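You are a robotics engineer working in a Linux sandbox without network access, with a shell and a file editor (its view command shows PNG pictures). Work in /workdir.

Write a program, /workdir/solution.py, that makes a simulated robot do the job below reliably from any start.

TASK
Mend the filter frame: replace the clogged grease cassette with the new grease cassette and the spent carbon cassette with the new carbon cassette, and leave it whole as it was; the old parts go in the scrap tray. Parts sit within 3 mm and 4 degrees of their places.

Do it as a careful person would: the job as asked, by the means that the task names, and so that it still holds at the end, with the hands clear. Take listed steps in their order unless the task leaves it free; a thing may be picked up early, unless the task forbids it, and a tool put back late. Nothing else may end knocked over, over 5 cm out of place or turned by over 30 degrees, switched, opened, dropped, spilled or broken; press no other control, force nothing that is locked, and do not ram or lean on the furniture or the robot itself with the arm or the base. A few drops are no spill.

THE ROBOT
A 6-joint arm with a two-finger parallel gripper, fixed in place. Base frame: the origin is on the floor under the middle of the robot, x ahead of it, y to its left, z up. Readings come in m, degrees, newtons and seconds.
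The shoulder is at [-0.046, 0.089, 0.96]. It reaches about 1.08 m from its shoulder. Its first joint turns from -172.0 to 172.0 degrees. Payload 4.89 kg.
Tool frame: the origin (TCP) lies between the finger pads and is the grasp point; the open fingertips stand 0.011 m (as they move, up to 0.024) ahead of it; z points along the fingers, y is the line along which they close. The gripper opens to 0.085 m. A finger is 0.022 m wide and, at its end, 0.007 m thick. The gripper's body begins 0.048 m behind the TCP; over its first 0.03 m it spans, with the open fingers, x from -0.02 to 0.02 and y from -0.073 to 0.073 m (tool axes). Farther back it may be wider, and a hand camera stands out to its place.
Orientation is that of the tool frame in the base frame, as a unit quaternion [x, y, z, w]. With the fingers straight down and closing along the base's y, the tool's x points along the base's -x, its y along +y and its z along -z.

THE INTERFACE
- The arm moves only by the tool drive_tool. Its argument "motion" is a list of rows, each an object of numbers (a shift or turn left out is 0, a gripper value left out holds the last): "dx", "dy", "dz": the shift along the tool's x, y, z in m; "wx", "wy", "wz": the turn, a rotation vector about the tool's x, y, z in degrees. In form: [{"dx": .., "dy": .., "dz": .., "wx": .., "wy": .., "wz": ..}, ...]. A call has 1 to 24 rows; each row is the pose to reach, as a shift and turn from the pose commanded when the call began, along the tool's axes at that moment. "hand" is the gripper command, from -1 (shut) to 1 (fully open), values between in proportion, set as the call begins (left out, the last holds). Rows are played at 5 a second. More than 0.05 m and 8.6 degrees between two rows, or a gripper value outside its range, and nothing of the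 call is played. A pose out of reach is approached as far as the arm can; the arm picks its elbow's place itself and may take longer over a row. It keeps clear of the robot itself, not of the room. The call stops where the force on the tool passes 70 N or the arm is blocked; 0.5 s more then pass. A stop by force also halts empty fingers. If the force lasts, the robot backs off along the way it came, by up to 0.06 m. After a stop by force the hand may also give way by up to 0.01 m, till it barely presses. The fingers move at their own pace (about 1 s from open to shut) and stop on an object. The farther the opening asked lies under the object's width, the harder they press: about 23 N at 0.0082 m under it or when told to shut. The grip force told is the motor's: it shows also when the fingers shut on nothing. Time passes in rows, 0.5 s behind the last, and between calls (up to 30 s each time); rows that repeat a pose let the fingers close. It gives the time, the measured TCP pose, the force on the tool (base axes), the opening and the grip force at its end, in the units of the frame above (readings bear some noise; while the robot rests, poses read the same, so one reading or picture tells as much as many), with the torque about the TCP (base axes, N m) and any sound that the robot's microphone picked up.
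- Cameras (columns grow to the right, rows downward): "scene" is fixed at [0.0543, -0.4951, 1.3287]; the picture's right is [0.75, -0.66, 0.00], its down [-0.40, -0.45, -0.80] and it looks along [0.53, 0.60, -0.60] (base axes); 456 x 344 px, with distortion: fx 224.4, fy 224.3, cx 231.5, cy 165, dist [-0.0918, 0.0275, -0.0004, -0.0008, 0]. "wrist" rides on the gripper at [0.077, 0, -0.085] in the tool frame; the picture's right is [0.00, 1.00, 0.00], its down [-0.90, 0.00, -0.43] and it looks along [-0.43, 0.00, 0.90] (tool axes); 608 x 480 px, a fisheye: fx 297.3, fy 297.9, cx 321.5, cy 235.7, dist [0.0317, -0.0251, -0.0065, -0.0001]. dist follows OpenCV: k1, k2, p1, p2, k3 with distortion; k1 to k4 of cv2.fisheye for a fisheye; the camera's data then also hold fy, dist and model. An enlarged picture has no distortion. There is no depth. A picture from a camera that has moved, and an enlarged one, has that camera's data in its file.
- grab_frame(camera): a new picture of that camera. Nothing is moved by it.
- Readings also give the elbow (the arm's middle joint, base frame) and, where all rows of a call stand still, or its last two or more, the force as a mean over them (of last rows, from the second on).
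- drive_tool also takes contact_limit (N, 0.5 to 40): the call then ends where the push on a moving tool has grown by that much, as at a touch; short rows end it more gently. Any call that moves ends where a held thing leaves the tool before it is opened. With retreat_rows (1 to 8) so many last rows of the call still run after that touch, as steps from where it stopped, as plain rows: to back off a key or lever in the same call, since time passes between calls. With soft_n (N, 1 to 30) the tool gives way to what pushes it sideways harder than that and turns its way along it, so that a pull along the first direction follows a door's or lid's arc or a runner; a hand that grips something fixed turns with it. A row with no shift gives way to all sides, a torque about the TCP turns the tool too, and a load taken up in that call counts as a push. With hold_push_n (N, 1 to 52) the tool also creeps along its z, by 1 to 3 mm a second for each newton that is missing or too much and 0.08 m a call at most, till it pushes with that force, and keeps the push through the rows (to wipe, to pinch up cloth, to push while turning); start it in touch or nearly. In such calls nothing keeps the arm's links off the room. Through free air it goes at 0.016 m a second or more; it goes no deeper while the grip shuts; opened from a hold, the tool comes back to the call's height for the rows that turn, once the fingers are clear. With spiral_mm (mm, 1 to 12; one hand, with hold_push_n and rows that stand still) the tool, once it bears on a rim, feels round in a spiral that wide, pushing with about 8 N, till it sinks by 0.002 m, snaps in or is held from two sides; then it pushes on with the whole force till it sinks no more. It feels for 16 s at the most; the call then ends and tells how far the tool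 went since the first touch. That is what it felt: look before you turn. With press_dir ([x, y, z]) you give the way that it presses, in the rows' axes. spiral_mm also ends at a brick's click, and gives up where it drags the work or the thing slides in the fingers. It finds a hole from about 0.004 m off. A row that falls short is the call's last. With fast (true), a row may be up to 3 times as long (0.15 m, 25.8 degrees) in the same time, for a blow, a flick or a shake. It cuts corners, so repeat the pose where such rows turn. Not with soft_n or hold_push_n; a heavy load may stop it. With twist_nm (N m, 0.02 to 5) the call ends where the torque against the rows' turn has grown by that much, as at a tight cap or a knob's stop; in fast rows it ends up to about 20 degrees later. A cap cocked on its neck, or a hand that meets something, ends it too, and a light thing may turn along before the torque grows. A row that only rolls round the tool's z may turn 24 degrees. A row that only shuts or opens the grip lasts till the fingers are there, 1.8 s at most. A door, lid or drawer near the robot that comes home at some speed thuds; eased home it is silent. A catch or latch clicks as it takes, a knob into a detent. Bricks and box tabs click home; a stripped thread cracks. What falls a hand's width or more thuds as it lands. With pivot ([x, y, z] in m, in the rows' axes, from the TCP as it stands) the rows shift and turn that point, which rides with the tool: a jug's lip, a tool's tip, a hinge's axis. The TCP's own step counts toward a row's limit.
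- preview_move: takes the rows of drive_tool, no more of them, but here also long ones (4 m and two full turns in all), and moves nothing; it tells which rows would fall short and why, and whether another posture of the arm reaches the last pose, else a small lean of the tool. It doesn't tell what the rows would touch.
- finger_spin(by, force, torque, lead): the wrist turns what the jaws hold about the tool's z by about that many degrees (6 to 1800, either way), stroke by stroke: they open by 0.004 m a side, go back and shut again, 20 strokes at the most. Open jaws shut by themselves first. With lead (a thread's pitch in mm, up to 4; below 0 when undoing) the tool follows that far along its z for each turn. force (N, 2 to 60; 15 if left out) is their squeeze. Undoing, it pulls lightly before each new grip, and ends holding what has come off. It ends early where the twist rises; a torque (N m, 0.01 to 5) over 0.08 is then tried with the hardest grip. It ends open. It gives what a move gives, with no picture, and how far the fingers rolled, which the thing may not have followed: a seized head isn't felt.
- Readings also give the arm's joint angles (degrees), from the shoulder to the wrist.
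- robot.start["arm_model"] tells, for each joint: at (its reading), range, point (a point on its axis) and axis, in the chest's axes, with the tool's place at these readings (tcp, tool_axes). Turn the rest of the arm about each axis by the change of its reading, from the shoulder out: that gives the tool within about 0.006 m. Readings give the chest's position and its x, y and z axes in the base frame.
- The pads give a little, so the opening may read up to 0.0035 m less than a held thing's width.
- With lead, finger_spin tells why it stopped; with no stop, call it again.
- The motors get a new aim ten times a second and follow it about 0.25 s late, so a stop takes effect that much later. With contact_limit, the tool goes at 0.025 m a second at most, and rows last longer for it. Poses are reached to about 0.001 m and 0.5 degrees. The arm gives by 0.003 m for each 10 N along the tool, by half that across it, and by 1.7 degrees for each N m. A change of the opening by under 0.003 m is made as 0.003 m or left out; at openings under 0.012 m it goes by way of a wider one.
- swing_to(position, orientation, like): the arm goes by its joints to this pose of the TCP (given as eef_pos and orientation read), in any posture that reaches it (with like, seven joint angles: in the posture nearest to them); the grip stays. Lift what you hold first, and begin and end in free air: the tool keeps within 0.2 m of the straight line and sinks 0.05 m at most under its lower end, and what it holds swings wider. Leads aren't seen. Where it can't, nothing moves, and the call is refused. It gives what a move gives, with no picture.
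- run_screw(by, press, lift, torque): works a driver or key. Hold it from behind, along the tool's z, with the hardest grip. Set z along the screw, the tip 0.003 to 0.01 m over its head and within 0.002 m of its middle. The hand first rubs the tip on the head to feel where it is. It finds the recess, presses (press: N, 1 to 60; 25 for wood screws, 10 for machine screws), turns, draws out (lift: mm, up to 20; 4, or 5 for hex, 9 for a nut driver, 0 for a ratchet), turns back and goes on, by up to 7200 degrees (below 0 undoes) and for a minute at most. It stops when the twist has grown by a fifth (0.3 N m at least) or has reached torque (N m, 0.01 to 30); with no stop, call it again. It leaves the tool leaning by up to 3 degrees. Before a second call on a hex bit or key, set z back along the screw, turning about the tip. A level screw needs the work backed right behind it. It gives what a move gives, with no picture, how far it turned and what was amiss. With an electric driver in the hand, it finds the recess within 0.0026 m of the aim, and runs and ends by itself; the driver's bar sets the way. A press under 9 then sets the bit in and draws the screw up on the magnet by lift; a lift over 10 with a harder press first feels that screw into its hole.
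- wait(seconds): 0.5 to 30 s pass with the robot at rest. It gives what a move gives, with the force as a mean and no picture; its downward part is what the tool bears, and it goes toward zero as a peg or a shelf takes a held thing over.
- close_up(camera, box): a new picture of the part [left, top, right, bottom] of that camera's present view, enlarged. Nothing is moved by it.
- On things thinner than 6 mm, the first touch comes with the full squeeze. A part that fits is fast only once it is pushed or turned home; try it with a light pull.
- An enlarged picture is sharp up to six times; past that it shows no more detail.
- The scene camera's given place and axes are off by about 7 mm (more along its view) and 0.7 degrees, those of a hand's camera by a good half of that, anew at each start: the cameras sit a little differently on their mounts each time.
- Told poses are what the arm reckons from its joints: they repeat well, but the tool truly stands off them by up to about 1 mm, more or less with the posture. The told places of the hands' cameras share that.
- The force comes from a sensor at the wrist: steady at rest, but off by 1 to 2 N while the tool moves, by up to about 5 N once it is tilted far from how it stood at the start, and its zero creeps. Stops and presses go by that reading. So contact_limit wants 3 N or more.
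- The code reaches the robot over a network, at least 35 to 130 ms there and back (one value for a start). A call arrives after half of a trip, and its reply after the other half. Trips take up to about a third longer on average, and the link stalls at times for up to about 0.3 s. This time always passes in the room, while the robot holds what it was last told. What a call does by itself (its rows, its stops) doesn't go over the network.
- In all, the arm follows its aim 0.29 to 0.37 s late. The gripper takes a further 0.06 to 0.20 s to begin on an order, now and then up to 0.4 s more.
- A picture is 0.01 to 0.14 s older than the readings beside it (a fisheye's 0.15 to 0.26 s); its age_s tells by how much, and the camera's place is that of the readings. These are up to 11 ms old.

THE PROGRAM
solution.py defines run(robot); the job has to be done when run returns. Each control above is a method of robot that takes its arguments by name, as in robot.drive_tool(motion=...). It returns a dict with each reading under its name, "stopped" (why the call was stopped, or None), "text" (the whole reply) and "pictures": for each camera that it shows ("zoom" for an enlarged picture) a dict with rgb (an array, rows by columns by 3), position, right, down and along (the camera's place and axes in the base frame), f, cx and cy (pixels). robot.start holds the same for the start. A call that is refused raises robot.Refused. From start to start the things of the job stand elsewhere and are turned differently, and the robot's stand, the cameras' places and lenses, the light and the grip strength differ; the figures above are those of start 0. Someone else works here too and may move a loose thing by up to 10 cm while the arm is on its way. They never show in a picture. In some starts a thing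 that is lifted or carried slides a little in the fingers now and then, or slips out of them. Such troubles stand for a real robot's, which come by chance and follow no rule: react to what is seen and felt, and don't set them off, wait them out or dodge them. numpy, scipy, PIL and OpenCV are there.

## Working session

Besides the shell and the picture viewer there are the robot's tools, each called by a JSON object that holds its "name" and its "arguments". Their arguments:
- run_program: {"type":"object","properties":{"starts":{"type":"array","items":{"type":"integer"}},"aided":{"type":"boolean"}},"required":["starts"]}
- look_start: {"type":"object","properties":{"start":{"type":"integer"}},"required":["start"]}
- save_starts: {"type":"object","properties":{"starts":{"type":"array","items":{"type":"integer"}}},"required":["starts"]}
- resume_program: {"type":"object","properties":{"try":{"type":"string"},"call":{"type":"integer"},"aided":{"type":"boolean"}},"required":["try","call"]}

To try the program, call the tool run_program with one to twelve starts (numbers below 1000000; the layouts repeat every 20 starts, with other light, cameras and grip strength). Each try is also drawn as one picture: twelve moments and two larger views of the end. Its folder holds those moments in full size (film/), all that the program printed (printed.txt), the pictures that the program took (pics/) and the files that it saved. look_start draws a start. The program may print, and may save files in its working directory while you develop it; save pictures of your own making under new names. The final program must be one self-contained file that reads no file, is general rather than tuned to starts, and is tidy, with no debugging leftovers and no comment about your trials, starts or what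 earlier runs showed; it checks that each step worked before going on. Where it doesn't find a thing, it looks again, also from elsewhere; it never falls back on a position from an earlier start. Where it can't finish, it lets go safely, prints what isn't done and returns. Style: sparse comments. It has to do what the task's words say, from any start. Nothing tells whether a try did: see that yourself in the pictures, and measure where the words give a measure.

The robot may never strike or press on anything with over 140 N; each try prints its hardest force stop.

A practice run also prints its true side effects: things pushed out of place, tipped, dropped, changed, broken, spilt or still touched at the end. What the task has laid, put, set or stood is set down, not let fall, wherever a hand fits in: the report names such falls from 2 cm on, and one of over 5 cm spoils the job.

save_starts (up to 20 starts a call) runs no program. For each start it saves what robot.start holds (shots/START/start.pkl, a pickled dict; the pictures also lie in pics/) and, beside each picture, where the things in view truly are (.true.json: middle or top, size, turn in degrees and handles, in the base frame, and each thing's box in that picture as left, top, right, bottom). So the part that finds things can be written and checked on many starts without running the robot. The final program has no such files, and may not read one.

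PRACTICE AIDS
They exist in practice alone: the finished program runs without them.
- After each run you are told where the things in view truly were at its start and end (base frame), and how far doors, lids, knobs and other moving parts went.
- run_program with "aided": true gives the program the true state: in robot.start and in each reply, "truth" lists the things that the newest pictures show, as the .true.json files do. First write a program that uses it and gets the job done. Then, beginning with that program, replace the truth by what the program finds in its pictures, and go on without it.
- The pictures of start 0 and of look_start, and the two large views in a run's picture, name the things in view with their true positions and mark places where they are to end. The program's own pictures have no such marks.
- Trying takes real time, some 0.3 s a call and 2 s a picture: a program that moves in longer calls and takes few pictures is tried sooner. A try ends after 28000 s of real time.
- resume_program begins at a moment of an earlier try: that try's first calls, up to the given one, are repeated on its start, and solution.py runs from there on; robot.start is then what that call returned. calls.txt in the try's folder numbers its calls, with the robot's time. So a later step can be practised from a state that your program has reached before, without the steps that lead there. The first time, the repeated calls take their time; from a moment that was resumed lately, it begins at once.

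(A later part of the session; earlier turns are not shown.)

```bash
cd /workdir; ls; ls dev runs; cat dev/vision.py
```

```text
dev
lay.py
pics
runs
shots
solution.py
start0
dev:
base.py
cam.py
dots.pkl
e1.py
e2.py
e3.py
e4.py
learn.py
learned.pkl
mos.py
shapes_p.py
t1.py
tools.py
vision.py
vision_old.py

runs:
002_start1
003_start17
004_start17
005_start17
006_start17
"""Mends the filter frame: strips it, scraps the two old cassettes and rebuilds it with the new ones."""
import cv2
import numpy as np
from scipy.spatial.transform import Rotation

MM = 0.001
EX, EY, EZ = np.eye(3)


# ---------------------------------------------------------------- poses (4 x 4, metres and degrees)

def pose(p=(0, 0, 0), yaw=0.0, pitch=0.0, roll=0.0):
    T = np.eye(4)
    T[:3, :3] = Rotation.from_euler('ZYX', [yaw, pitch, roll], degrees=True).as_matrix()
    T[:3, 3] = p
    return T


def inv(T):
    return np.linalg.inv(T)


def apply(T, P):
    return np.asarray(P) @ T[:3, :3].T + T[:3, 3]


def yaw_of(T):
    return np.degrees(np.arctan2(-T[0, 1], T[1, 1]))


def tilt_of(T):
    return np.degrees(np.arccos(min(1.0, abs(T[2, 2]))))


def wrap(angle, period=360.0):
    return (angle + period / 2) % period - period / 2


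def twist(x):
    T = np.eye(4)
    T[:3, :3] = Rotation.from_rotvec(x[3:]).as_matrix()
    T[:3, 3] = x[:3]
    return T


def untwist(T):
    return np.r_[T[:3, 3], Rotation.from_matrix(T[:3, :3]).as_rotvec()]


def spread(*mm_and_degrees):
    s = np.array(mm_and_degrees, float)
    return np.r_[s[:3] * MM, np.radians(s[3:])]


# ---------------------------------------------------------------- edge models of the parts

# Colour axes, and for each tone the axes along which a part may differ from what lies beside it.
AXES = np.array([[.33, .34, .33], [-.33, -.34, -.33], [-.7, 0, .7], [.7, 0, -.7], [.8, -.8, 0], [-.8, .8, 0]], np.float32)
BRIGHT, DARK, BLUE, YELLOW, RED, GREEN, PALE, ANY = range(8)
TONES = np.vstack([np.eye(6), [1, 0, 1, 0, 0, 0], [1, 1, 1, 1, 0, 0]]).astype(np.float32)
NONE, PAINT = -1, 1e6


class Shape:
    """Edge samples and solid boxes, given in mm: x to the frame's flap, y across, z up from the underside.

    A sample lies between a face and the side that looks outward. Its tone holds where it is a silhouette,
    its crease tone where the side shows too. Key samples serve the wide search."""

    def __init__(self):
        self.rows, self.solids = [], []

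    def edge(self, p, q, face, out, tone, crease=NONE, depth=0.0, radius=0.0, step=4.0, weight=1.0, key=False):
        p, q = np.array(p, float), np.array(q, float)
        n = max(1, int(np.linalg.norm(q - p) / step + 0.4))
        for s in (np.arange(n) + 0.5) / n:
            self.rows.append(((p + s * (q - p)) * MM, face, out, tone, crease, depth * MM, radius * MM, weight, key))

    def line(self, p, q, out, tone, face=EZ, **kw):
        self.edge(p, q, face, out, tone, tone, PAINT, **kw)

    @staticmethod
    def sides(lo, hi, z, trim=1.0):
        for k in (0, 1):
            for corner, sign in ((lo, -1), (hi, 1)):
                p, q = np.array([lo[0] + trim, lo[1] + trim, z]), np.array([hi[0] - trim, hi[1] - trim, z])
                p[k] = q[k] = corner[k]
                yield p, q, np.eye(3)[k] * sign

    def solid(self, lo, hi, T=np.eye(4)):
        self.solids.append((inv(T), np.array(lo) * MM, np.array(hi) * MM))

    def slab(self, lo, hi, tone, crease=NONE, trim=1.0, **kw):
        self.solid(lo, hi)
        for p, q, out in self.sides(lo, hi, hi[2], trim):
            self.edge(p, q, EZ, out, tone, crease, hi[2] - lo[2], key=True, **kw)
        for p, q, out in self.sides(lo, hi, lo[2] + 1, trim):
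            self.edge(p, q, out, -EZ, PALE if tone == BRIGHT else tone, weight=0.5, **kw)

    def tab(self, lo, hi, tone, weight, standing=True, radius=2.0):
        self.solid(lo, hi)
        lo, hi = np.array(lo, float) + radius, np.array(hi, float) - radius
        faces = [(k, s) for k in range(3) for s in (-1, 1) if not (standing and (k, s) == (2, -1))]
        for i, a in faces:
            for j, b in faces:
                if i != j:
                    p, q = lo.copy(), hi.copy()
                    p[i] = q[i] = (hi if a > 0 else lo)[i]
                    p[j] = q[j] = (hi if b > 0 else lo)[j]
                    self.edge(p, q, np.eye(3)[i] * a, np.eye(3)[j] * b, tone, radius=radius, step=2.5, weight=weight,
                              key=(i, a) == (2, 1) and tone != ANY)

    def done(self, half_x, half_y):
        self.points, self.face, self.out, self.tone, self.crease, self.depth, self.radius, self.weight, self.key = (
            np.array(column) for column in zip(*self.rows))
        self.corners = np.array([[1, 1, 0], [1, -1, 0], [-1, -1, 0], [-1, 1, 0]]) * [half_x, half_y, 0] * MM
        return self


def frame_shape():
    s = Shape()
    for sign in (-1, 1):
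        s.solid((sign * 87 - 6, -133, 0), (sign * 87 + 6, 133, 21))
        s.solid((-93, sign * 127 - 6, 0), (93, sign * 127 + 6, 21))
        for y in (-103, -27, 27, 103):
            s.solid((sign * 87 - 5, y - 5.5, 21), (sign * 87 + 5, y + 5.5, 28))
    for p, q, out in s.sides((-93, -133), (93, 133), 21.1):
        if out[0] <= 0:
            s.edge(p, q, EZ, out, BRIGHT, BRIGHT, 21, key=True)
    for p, q, out in s.sides((-81, -121), (81, 121), 21.1):
        s.line(p, q, -out, BRIGHT, key=True)
    for i in range(4):
        for j in range(23):
            x, y = (i - 1.5) * 38.03 + 0.1, (j - 11) * 9.81 + 0.1
            for p, q, out in s.sides((x - 14.76, y - 2.5), (x + 14.76, y + 2.5), 3.9):
                s.line(p, q, out, DARK, step=24, weight=0.6)
    flap = pose((0.1021, 0, 0.0225), pitch=-70.1)
    s.solid((-3, -133, -2.5), (61.6, 133, 0), flap)
    for lo, hi, sign in (((0, -133.3), (61.6, 133.3), 1), ((12.2, -39.2), (38.9, 39.2), -1)):
        for p, q, out in s.sides(lo, hi, 0):
            if sign < 0 or out[0] >= 0:
                s.line(apply(flap, p * MM) / MM, apply(flap, q * MM) / MM, sign * flap[:3, :3] @ out, PALE,
                       face=flap[:3, 2], weight=0.3)
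    return s.done(93, 133)


def grease_shape(tone, dots):
    s = Shape()
    s.slab((-63, -120, 0), (80, 120, 4.6), tone)
    s.slab((-80, -120, 0), (-60, 120, 15.7), tone, BRIGHT)
    s.rows = [r for r in s.rows if not (abs(r[0][0] + 63 * MM) < 1e-6 and abs(r[0][1]) < 119.5 * MM)]
    s.tab((-75.9, -13, 14), (-64, 13, 38), ANY, 0.3)
    for k in range(14):
        for start in range(-85 + 30 * (k % 2), 80, 60):
            a = np.array([start, 114 - 17.32 * k, 5.0])
            b = a + 20 * EX
            for p, step in ((a, (4, 0, 0)), (b, (2, -3.464, 0)), (a, (-2, -3.464, 0))):
                across = np.cross(step, EZ) / 4
                for dot in p + np.outer((1, 2, 3, 4), step):
                    if -53 < dot[0] < 74 and abs(dot[1]) < 112:
                        for sign in (-1, 1):
                            s.line(dot + sign * 1.1 * across, dot + sign * 1.1 * across, sign * across, dots, weight=0.5)
    return s.done(80, 120)


def carbon_shape(tone, detail):
    s = Shape()
    s.slab((-69, -120, 0), (69, 120, 7.3), tone)
    s.solid((-69, -9, 0), (69, 9, 11))
    for p, q, out in s.sides((-69, -8.9), (69, 8.9), 11):
        s.edge(p, q, EZ, out, ANY, weight=detail)
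    s.tab((-25, -4.8, 9), (25, 4.8, 31), ANY, detail)
    return s.done(69, 120)


def grid_shape():
    s = Shape()
    s.slab((-69, -55, 0), (69, 55, 3), PALE)
    s.rows = [r for r in s.rows if r[2][2] >= 0]
    s.tab((-19.9, -4.9, 2), (19.9, 4.9, 21), BLUE, 1.5)
    xs, ys = np.arange(-4, 5) * 17.25, np.arange(-3.5, 4) * 15.68
    for i in range(8):
        for j in range(7):
            lo = max(xs[i] + 1.2, -64.8), max(ys[j] + 1.2, -50.8)
            hi = min(xs[i + 1] - 1.2, 64.8), min(ys[j + 1] - 1.2, 50.8)
            for p, q, out in s.sides(lo, hi, 3, trim=2):
                s.edge(p, q, EZ, -out, PALE, step=6, weight=0.7)
    return s.done(69, 55)


def retainer_shape():
    s = Shape()
    for y in (-38, 38):
        s.solid((-92, y - 1, 1), (92, y + 1, 3))
        for sign in (-1, 1):
            s.line((-90, y, 2), (90, y, 2), sign * EY, ANY, radius=1.2, weight=0.6, key=True)
            s.line((sign * 91.5, y, 2), (sign * 91.5, y, 2), sign * EX, ANY)
    s.tab((-5.9, -23.8, 29.7), (5.9, 23.8, 41.8), RED, 2.0, standing=False)
    return s.done(92, 40)


def tray_shape():
    s = Shape()
    s.slab((-190, -145, 0), (190, 145, 40), GREEN, trim=20, step=8)
    s.solids = []
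    for sign in (-1, 1):
        s.solid((sign * 188 - 2, -145, 0), (sign * 188 + 2, 145, 40))
        s.solid((-190, sign * 143 - 2, 0), (190, sign * 143 + 2, 40))
    return s.done(190, 145)


def hand_shape(width):
    s = Shape()
    w = width / MM / 2
    back = 13 * (w / 42.5) ** 3
    for sign in (-1, 1):
        for x, thick, z0, z1 in ((13, 10, -20, 25.5), (15, 17, -30, 8), (21, 24, -70, -9)):
            y0, y1 = sorted((sign * (w - 1.5), sign * (w + thick)))
            s.solid((-x, y0, z0), (x, y1, z1 - back))
    s.solid((-22, -75, -100), (22, 75, -40))
    return s


# ---------------------------------------------------------------- pictures and pose fitting

class View:
    """A wrist picture; mount is the shared correction to the told place of the camera."""

    def __init__(self, pic, tool, width, mount):
        self.pic, self.tool, self.mount = pic, tool, mount
        self.hand = (hand_shape(width), tool)
        self.told = np.eye(4)
        self.told[:3] = np.array([pic['right'], pic['down'], pic['along'], pic['position']]).T
        self.told[:3, :3] = Rotation.from_matrix(self.told[:3, :3]).as_matrix()
        self.image = cv2.GaussianBlur(np.asarray(pic['rgb'], np.float32), (0, 0), 0.6)

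    @property
    def camera(self):
        return self.told @ self.mount

    def project(self, P):
        pic, q = self.pic, apply(inv(self.camera), P)
        r = np.hypot(q[..., 0], q[..., 1]) + 1e-12
        t = np.arctan2(r, q[..., 2])
        k, t2 = pic['dist'], np.minimum(t, 1.2) ** 2
        d = t * (1 + t2 * (k[0] + t2 * (k[1] + t2 * (k[2] + t2 * k[3]))))
        uv = q[..., :2] * (d / r)[..., None] * [pic['f'], pic['fy']] + [pic['cx'], pic['cy']]
        h, w = self.image.shape[:2]
        return uv, (t < 1.05) & (uv[..., 0] > 3) & (uv[..., 0] < w - 4) & (uv[..., 1] > 3) & (uv[..., 1] < h - 4)

    def sample(self, uv):
        uv = uv.astype(np.float32)
        return cv2.remap(self.image, uv[..., 0], uv[..., 1], cv2.INTER_CUBIC, borderMode=cv2.BORDER_REPLICATE)

    def hidden(self, P, bodies):
        hit = np.zeros(P.shape[:-1], bool)
        for shape, T in bodies:
            to_body = inv(T)
            for local, lo, hi in shape.solids:
                M = local @ to_body
                eye = apply(M, self.camera[:3, 3])
                ray = apply(M, P) - eye + 1e-12
                a, b = (lo - eye) / ray, (hi - eye) / ray
                near, far = np.minimum(a, b).max(-1), np.maximum(a, b).min(-1)
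                hit |= (near < far) & (near < 1) & (far > 0)
        return hit

    def plan(self, xs, ys, z, bodies=()):
        """The plane at height z seen from straight above, and where it shows."""
        P = np.stack(np.broadcast_arrays(xs[:, None], ys[None], z), -1)
        uv, inside = self.project(P)
        hidden = self.hidden(P[::2, ::2], [self.hand, *bodies]).repeat(2, 0).repeat(2, 1)[:len(xs), :len(ys)]
        return self.sample(uv), inside & ~hidden


class Contour:
    """The visible edge samples of a posed shape in one view, with the edge strength across each."""

    def __init__(self, view, shape, T, others, reach):
        P, A, B = apply(T, shape.points), shape.face @ T[:3, :3].T, shape.out @ T[:3, :3].T
        v = view.camera[:3, 3] - P
        dist = np.linalg.norm(v, axis=1)
        v /= dist[:, None]
        a, b = (A * v).sum(1), (B * v).sum(1)
        side_shows = (b > 0) & (shape.depth < PAINT * MM)
        wide = (shape.crease != NONE) & (shape.depth * b * view.pic['f'] / dist > 3.5)
        m = (a[:, None] * B - b[:, None] * A) / (np.hypot(a, b)[:, None] + 1e-9)
        P = P + m * shape.radius[:, None]
        uv, inside = view.project(P)
        i = np.flatnonzero(inside & (a > 0.02) & (~side_shows | wide))
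        P, m, v, uv = P[i], m[i], v[i], uv[i]
        seen = ~view.hidden(P + 0.3 * MM * m + 1.5 * MM * v, [(shape, T)])
        seen &= ~view.hidden(P + 2.5 * MM * v + 1.2 * MM * np.array([m, -m]), [view.hand, *others]).any(0)
        i, P, m, uv = i[seen], P[seen], m[seen], uv[seen]
        D = np.stack([view.project(P + 1e-5 * e)[0] - uv for e in (EX, EY, EZ)], -1) / 1e-5
        along = np.einsum('nij,nj->ni', D, np.cross(A[i], B[i]))
        along /= np.linalg.norm(along, axis=1, keepdims=True) + 1e-9
        n = along[:, ::-1] * [1, -1]
        n *= np.sign(np.einsum('ni,nij,nj->n', n, D, m))[:, None]
        self.index, self.points, self.uv, self.weight = i, P, uv, shape.weight[i]
        self.crosswise = np.abs(shape.out[i, 1] + shape.face[i, 1]) > 0.7
        self.gain = np.einsum('ni,nij->nj', n, D)
        steps = np.arange(-reach - 0.5, reach + 0.6, 0.5)
        self.steps = steps[1:-1]
        s = self.strength = np.zeros((len(i), len(self.steps)), np.float32)
        if len(i):
            line = uv[:, None] + steps[:, None] * n[:, None]
            profile = sum(view.sample(line + k * along[:, None]) for k in (-0.8, 0, 0.8)) / 3
            tone = TONES[np.where(side_shows[i], shape.crease[i], shape.tone[i])]
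            s[:] = (((profile[:, :-2] - profile[:, 2:]) @ AXES.T) * tone[:, None]).max(-1).clip(0)
        top = np.zeros(s.shape, bool)
        top[:, 1:-1] = (s[:, 1:-1] >= s[:, :-2]) & (s[:, 1:-1] > s[:, 2:]) & (s[:, 1:-1] > 2)
        self.peaks = top * s / (s + 7)

    def jacobian(self, anchor):
        """Pixels that each sample moves across its edge for a twist of the body about the anchor."""
        R = anchor[:3, :3]
        return np.hstack([self.gain @ R, np.cross(self.points - anchor[:3, 3], self.gain) @ R])

    def match(self, width):
        s = self.strength
        k = (self.peaks * s ** 0.5 * np.exp(-0.5 * (self.steps / width) ** 2)).argmax(1).clip(1, len(self.steps) - 2)
        rows = np.arange(len(k))
        left, mid, right = (s[rows, k + d] for d in (-1, 0, 1))
        offset = self.steps[k] + ((left - right) / np.minimum(left - 2 * mid + right, -1e-6) / 4).clip(-0.25, 0.25)
        return offset, self.peaks[rows, k] / (1 + (offset / (0.7 * width)) ** 4)


def scatter(contours, anchor, sigma, rng):
    """The twist within about 2.5 sigma that puts most samples on edges, by a narrowing random search."""
    J = np.vstack([c.jacobian(anchor) for c in contours])
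    peaks, weight = np.vstack([c.peaks for c in contours]), np.concatenate([c.weight for c in contours])
    keep = np.argsort(rng.exponential(size=len(weight)) / weight)[:350]
    J, peaks = J[keep].astype(np.float32), peaks[keep] * weight[keep, None] ** 0.5
    rows, last = np.arange(len(keep)), peaks.shape[1] - 1
    scale = np.maximum(np.sqrt((J ** 2).mean(0)), 1e-6)
    x = rng.uniform(-2.5, 2.5, (6000, 6)) * sigma
    x[:1500] *= rng.uniform(0, 1, (1500, 1))
    for width in (5.0, 3.0, 2.0, 1.5):
        soft = peaks.copy()
        for d in range(1, int(2 * width)):
            fade = 1 - d / (2 * width)
            soft[:, d:] = np.maximum(soft[:, d:], fade * peaks[:, :-d])
            soft[:, :-d] = np.maximum(soft[:, :-d], fade * peaks[:, d:])
        soft[:, [0, -1]] = 0
        k = (2 * x.astype(np.float32) @ J.T + last / 2 + 0.5).clip(0, last).astype(int)
        score = soft[rows, k].mean(1) * np.exp(-0.004 * ((x / sigma) ** 2).sum(1))
        best = x[np.argsort(-score)[:60]]
        x = np.vstack([best, best.repeat(50, 0) + rng.normal(size=(3000, 6)) * np.minimum(0.25 * width / scale, 0.5 * sigma)])
    return best[0]


def fit(views, shape, T, others, sigma, anchor=None):
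    """Refines a pose that is uncertain by sigma about the anchor. Returns it with its quality, 0 to 1."""
    anchor = T if anchor is None else anchor
    local, x = inv(anchor) @ T, np.zeros(6)
    rng = np.random.default_rng(0)

    def contours(reach):
        return [Contour(view, shape, anchor @ twist(x) @ local, others, reach) for view in views]

    for part in (1.0, 0.3):
        found = contours(40 if part == 1 else 14)
        if sum(len(c.points) for c in found) < 20:
            return T, 0.0
        x = untwist(twist(x) @ twist(scatter(found, anchor @ twist(x), sigma * part, rng)))
    for width in (2.5, 1.8, 1.4, 1.2):
        H, g = np.diag(4 / sigma ** 2), -4 * x / sigma ** 2
        found = contours(5)
        for c in found:
            (r, w), J = c.match(width), c.jacobian(anchor @ twist(x))
            H, g = H + J.T @ (J * (w * c.weight)[:, None]), g + J.T @ (w * c.weight * r)
        x = untwist(twist(x) @ twist(np.linalg.solve(H, g)))
    found = contours(3)
    w, weight, crosswise = (np.concatenate(a) for a in zip(*[(c.match(1.6)[1], c.weight, c.crosswise) for c in found]))
    quality = min((w * weight)[k].sum() / (weight[k].sum() + 2) for k in (crosswise, ~crosswise))
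    return anchor @ twist(x) @ local, quality


def sweep(view, shape, centre, radius, others=(), count=6):
    """Level poses within a radius of the centre at which the shape's key edges show, best first."""
    cell, pad = 2.5 * MM, int(np.abs(shape.corners).sum(1).max() / (2.5 * MM)) + 2
    n = int(radius / cell)
    xs, ys = (c + np.arange(-n - pad, n + pad + 1) * cell for c in centre[:2])
    key = np.flatnonzero(shape.key)
    key = key[np.argsort(np.random.default_rng(0).exponential(size=len(key)) / shape.weight[key])[:100]]
    P = shape.points[key] + shape.out[key] * shape.radius[key, None]
    levels = np.round(P[:, 2] / (8 * MM)).astype(int)
    facing = np.degrees(np.arctan2(shape.out[key, 1], shape.out[key, 0]))
    maps = {}
    for level in set(levels):
        image, shows = view.plan(xs, ys, centre[2] + P[levels == level, 2].mean(), others)
        shows = cv2.erode(shows.astype(np.uint8), np.ones((3, 3))) > 0
        gx, gy = (cv2.Sobel(image, cv2.CV_32F, *d, scale=0.25) @ AXES.T for d in ((0, 1), (1, 0)))
        for tone in set(shape.tone[key][levels == level]):
            ux, uy = gx[..., TONES[tone] > 0], gy[..., TONES[tone] > 0]
            for k in range(16):
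                c, s = np.cos(k * np.pi / 8), np.sin(k * np.pi / 8)
                r = (-(ux * c + uy * s) - 1.2 * np.abs(uy * c - ux * s)).max(-1).clip(0)
                r = cv2.GaussianBlur(cv2.dilate(r / (r + 12), np.ones((3, 3))), (3, 3), 0.7)
                maps[level, tone, k] = np.where(shows, r, 0.2).astype(np.float32)
    best, best_yaw = np.zeros((2, 2 * n + 1, 2 * n + 1), np.float32)
    for yaw in np.arange(-180, 180, 3.0):
        total = np.zeros_like(best)
        at = np.round(apply(pose(yaw=yaw), P)[:, :2] / cell).astype(int) + pad
        for (i, j), level, tone, angle in zip(at, levels, shape.tone[key], facing + yaw):
            total += maps[level, tone, int(round(angle / 22.5)) % 16][i:i + 2 * n + 1, j:j + 2 * n + 1]
        best_yaw[total > best] = yaw
        best = np.maximum(best, total)
    found = []
    for _ in range(count):
        i, j = np.unravel_index(best.argmax(), best.shape)
        found.append(pose((xs[i + pad], ys[j + pad], centre[2]), best_yaw[i, j]))
        best[max(0, i - 6):i + 7, max(0, j - 6):j + 7] = 0
    return found


def calibrate(views, bodies):
    """Solves for the camera's mount and the level poses of still bodies that several views show."""
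    mount, poses = views[0].mount, [T for _, T in bodies]
    for width in (3.0, 2.5, 2.0, 1.5, 1.2):
        n = 6 + 4 * len(bodies)
        firm = np.r_[10 / spread(3, 3, 3, 0.4, 0.4, 0.4) ** 2, np.full(n - 6, 1e3)]
        H, g = np.diag(firm), -firm * np.r_[untwist(mount), np.zeros(n - 6)]
        for view in views:
            for k, (shape, _) in enumerate(bodies):
                others = [(s, T) for j, ((s, _), T) in enumerate(zip(bodies, poses)) if j != k]
                c = Contour(view, shape, poses[k], others, 6)
                (r, w), J = c.match(width), np.zeros((len(c.points), n))
                J[:, :6] = -c.jacobian(view.camera)
                J[:, 6 + 4 * k:10 + 4 * k] = c.jacobian(poses[k])[:, [0, 1, 2, 5]]
                H, g = H + J.T @ (J * (w * c.weight)[:, None]), g + J.T @ (w * c.weight * r)
        x = np.linalg.solve(H, g)
        mount[:] = mount @ twist(x[:6])
        poses = [T @ twist(np.r_[y[:3], 0, 0, y[3]]) for T, y in zip(poses, x[6:].reshape(-1, 4))]
    return poses
```

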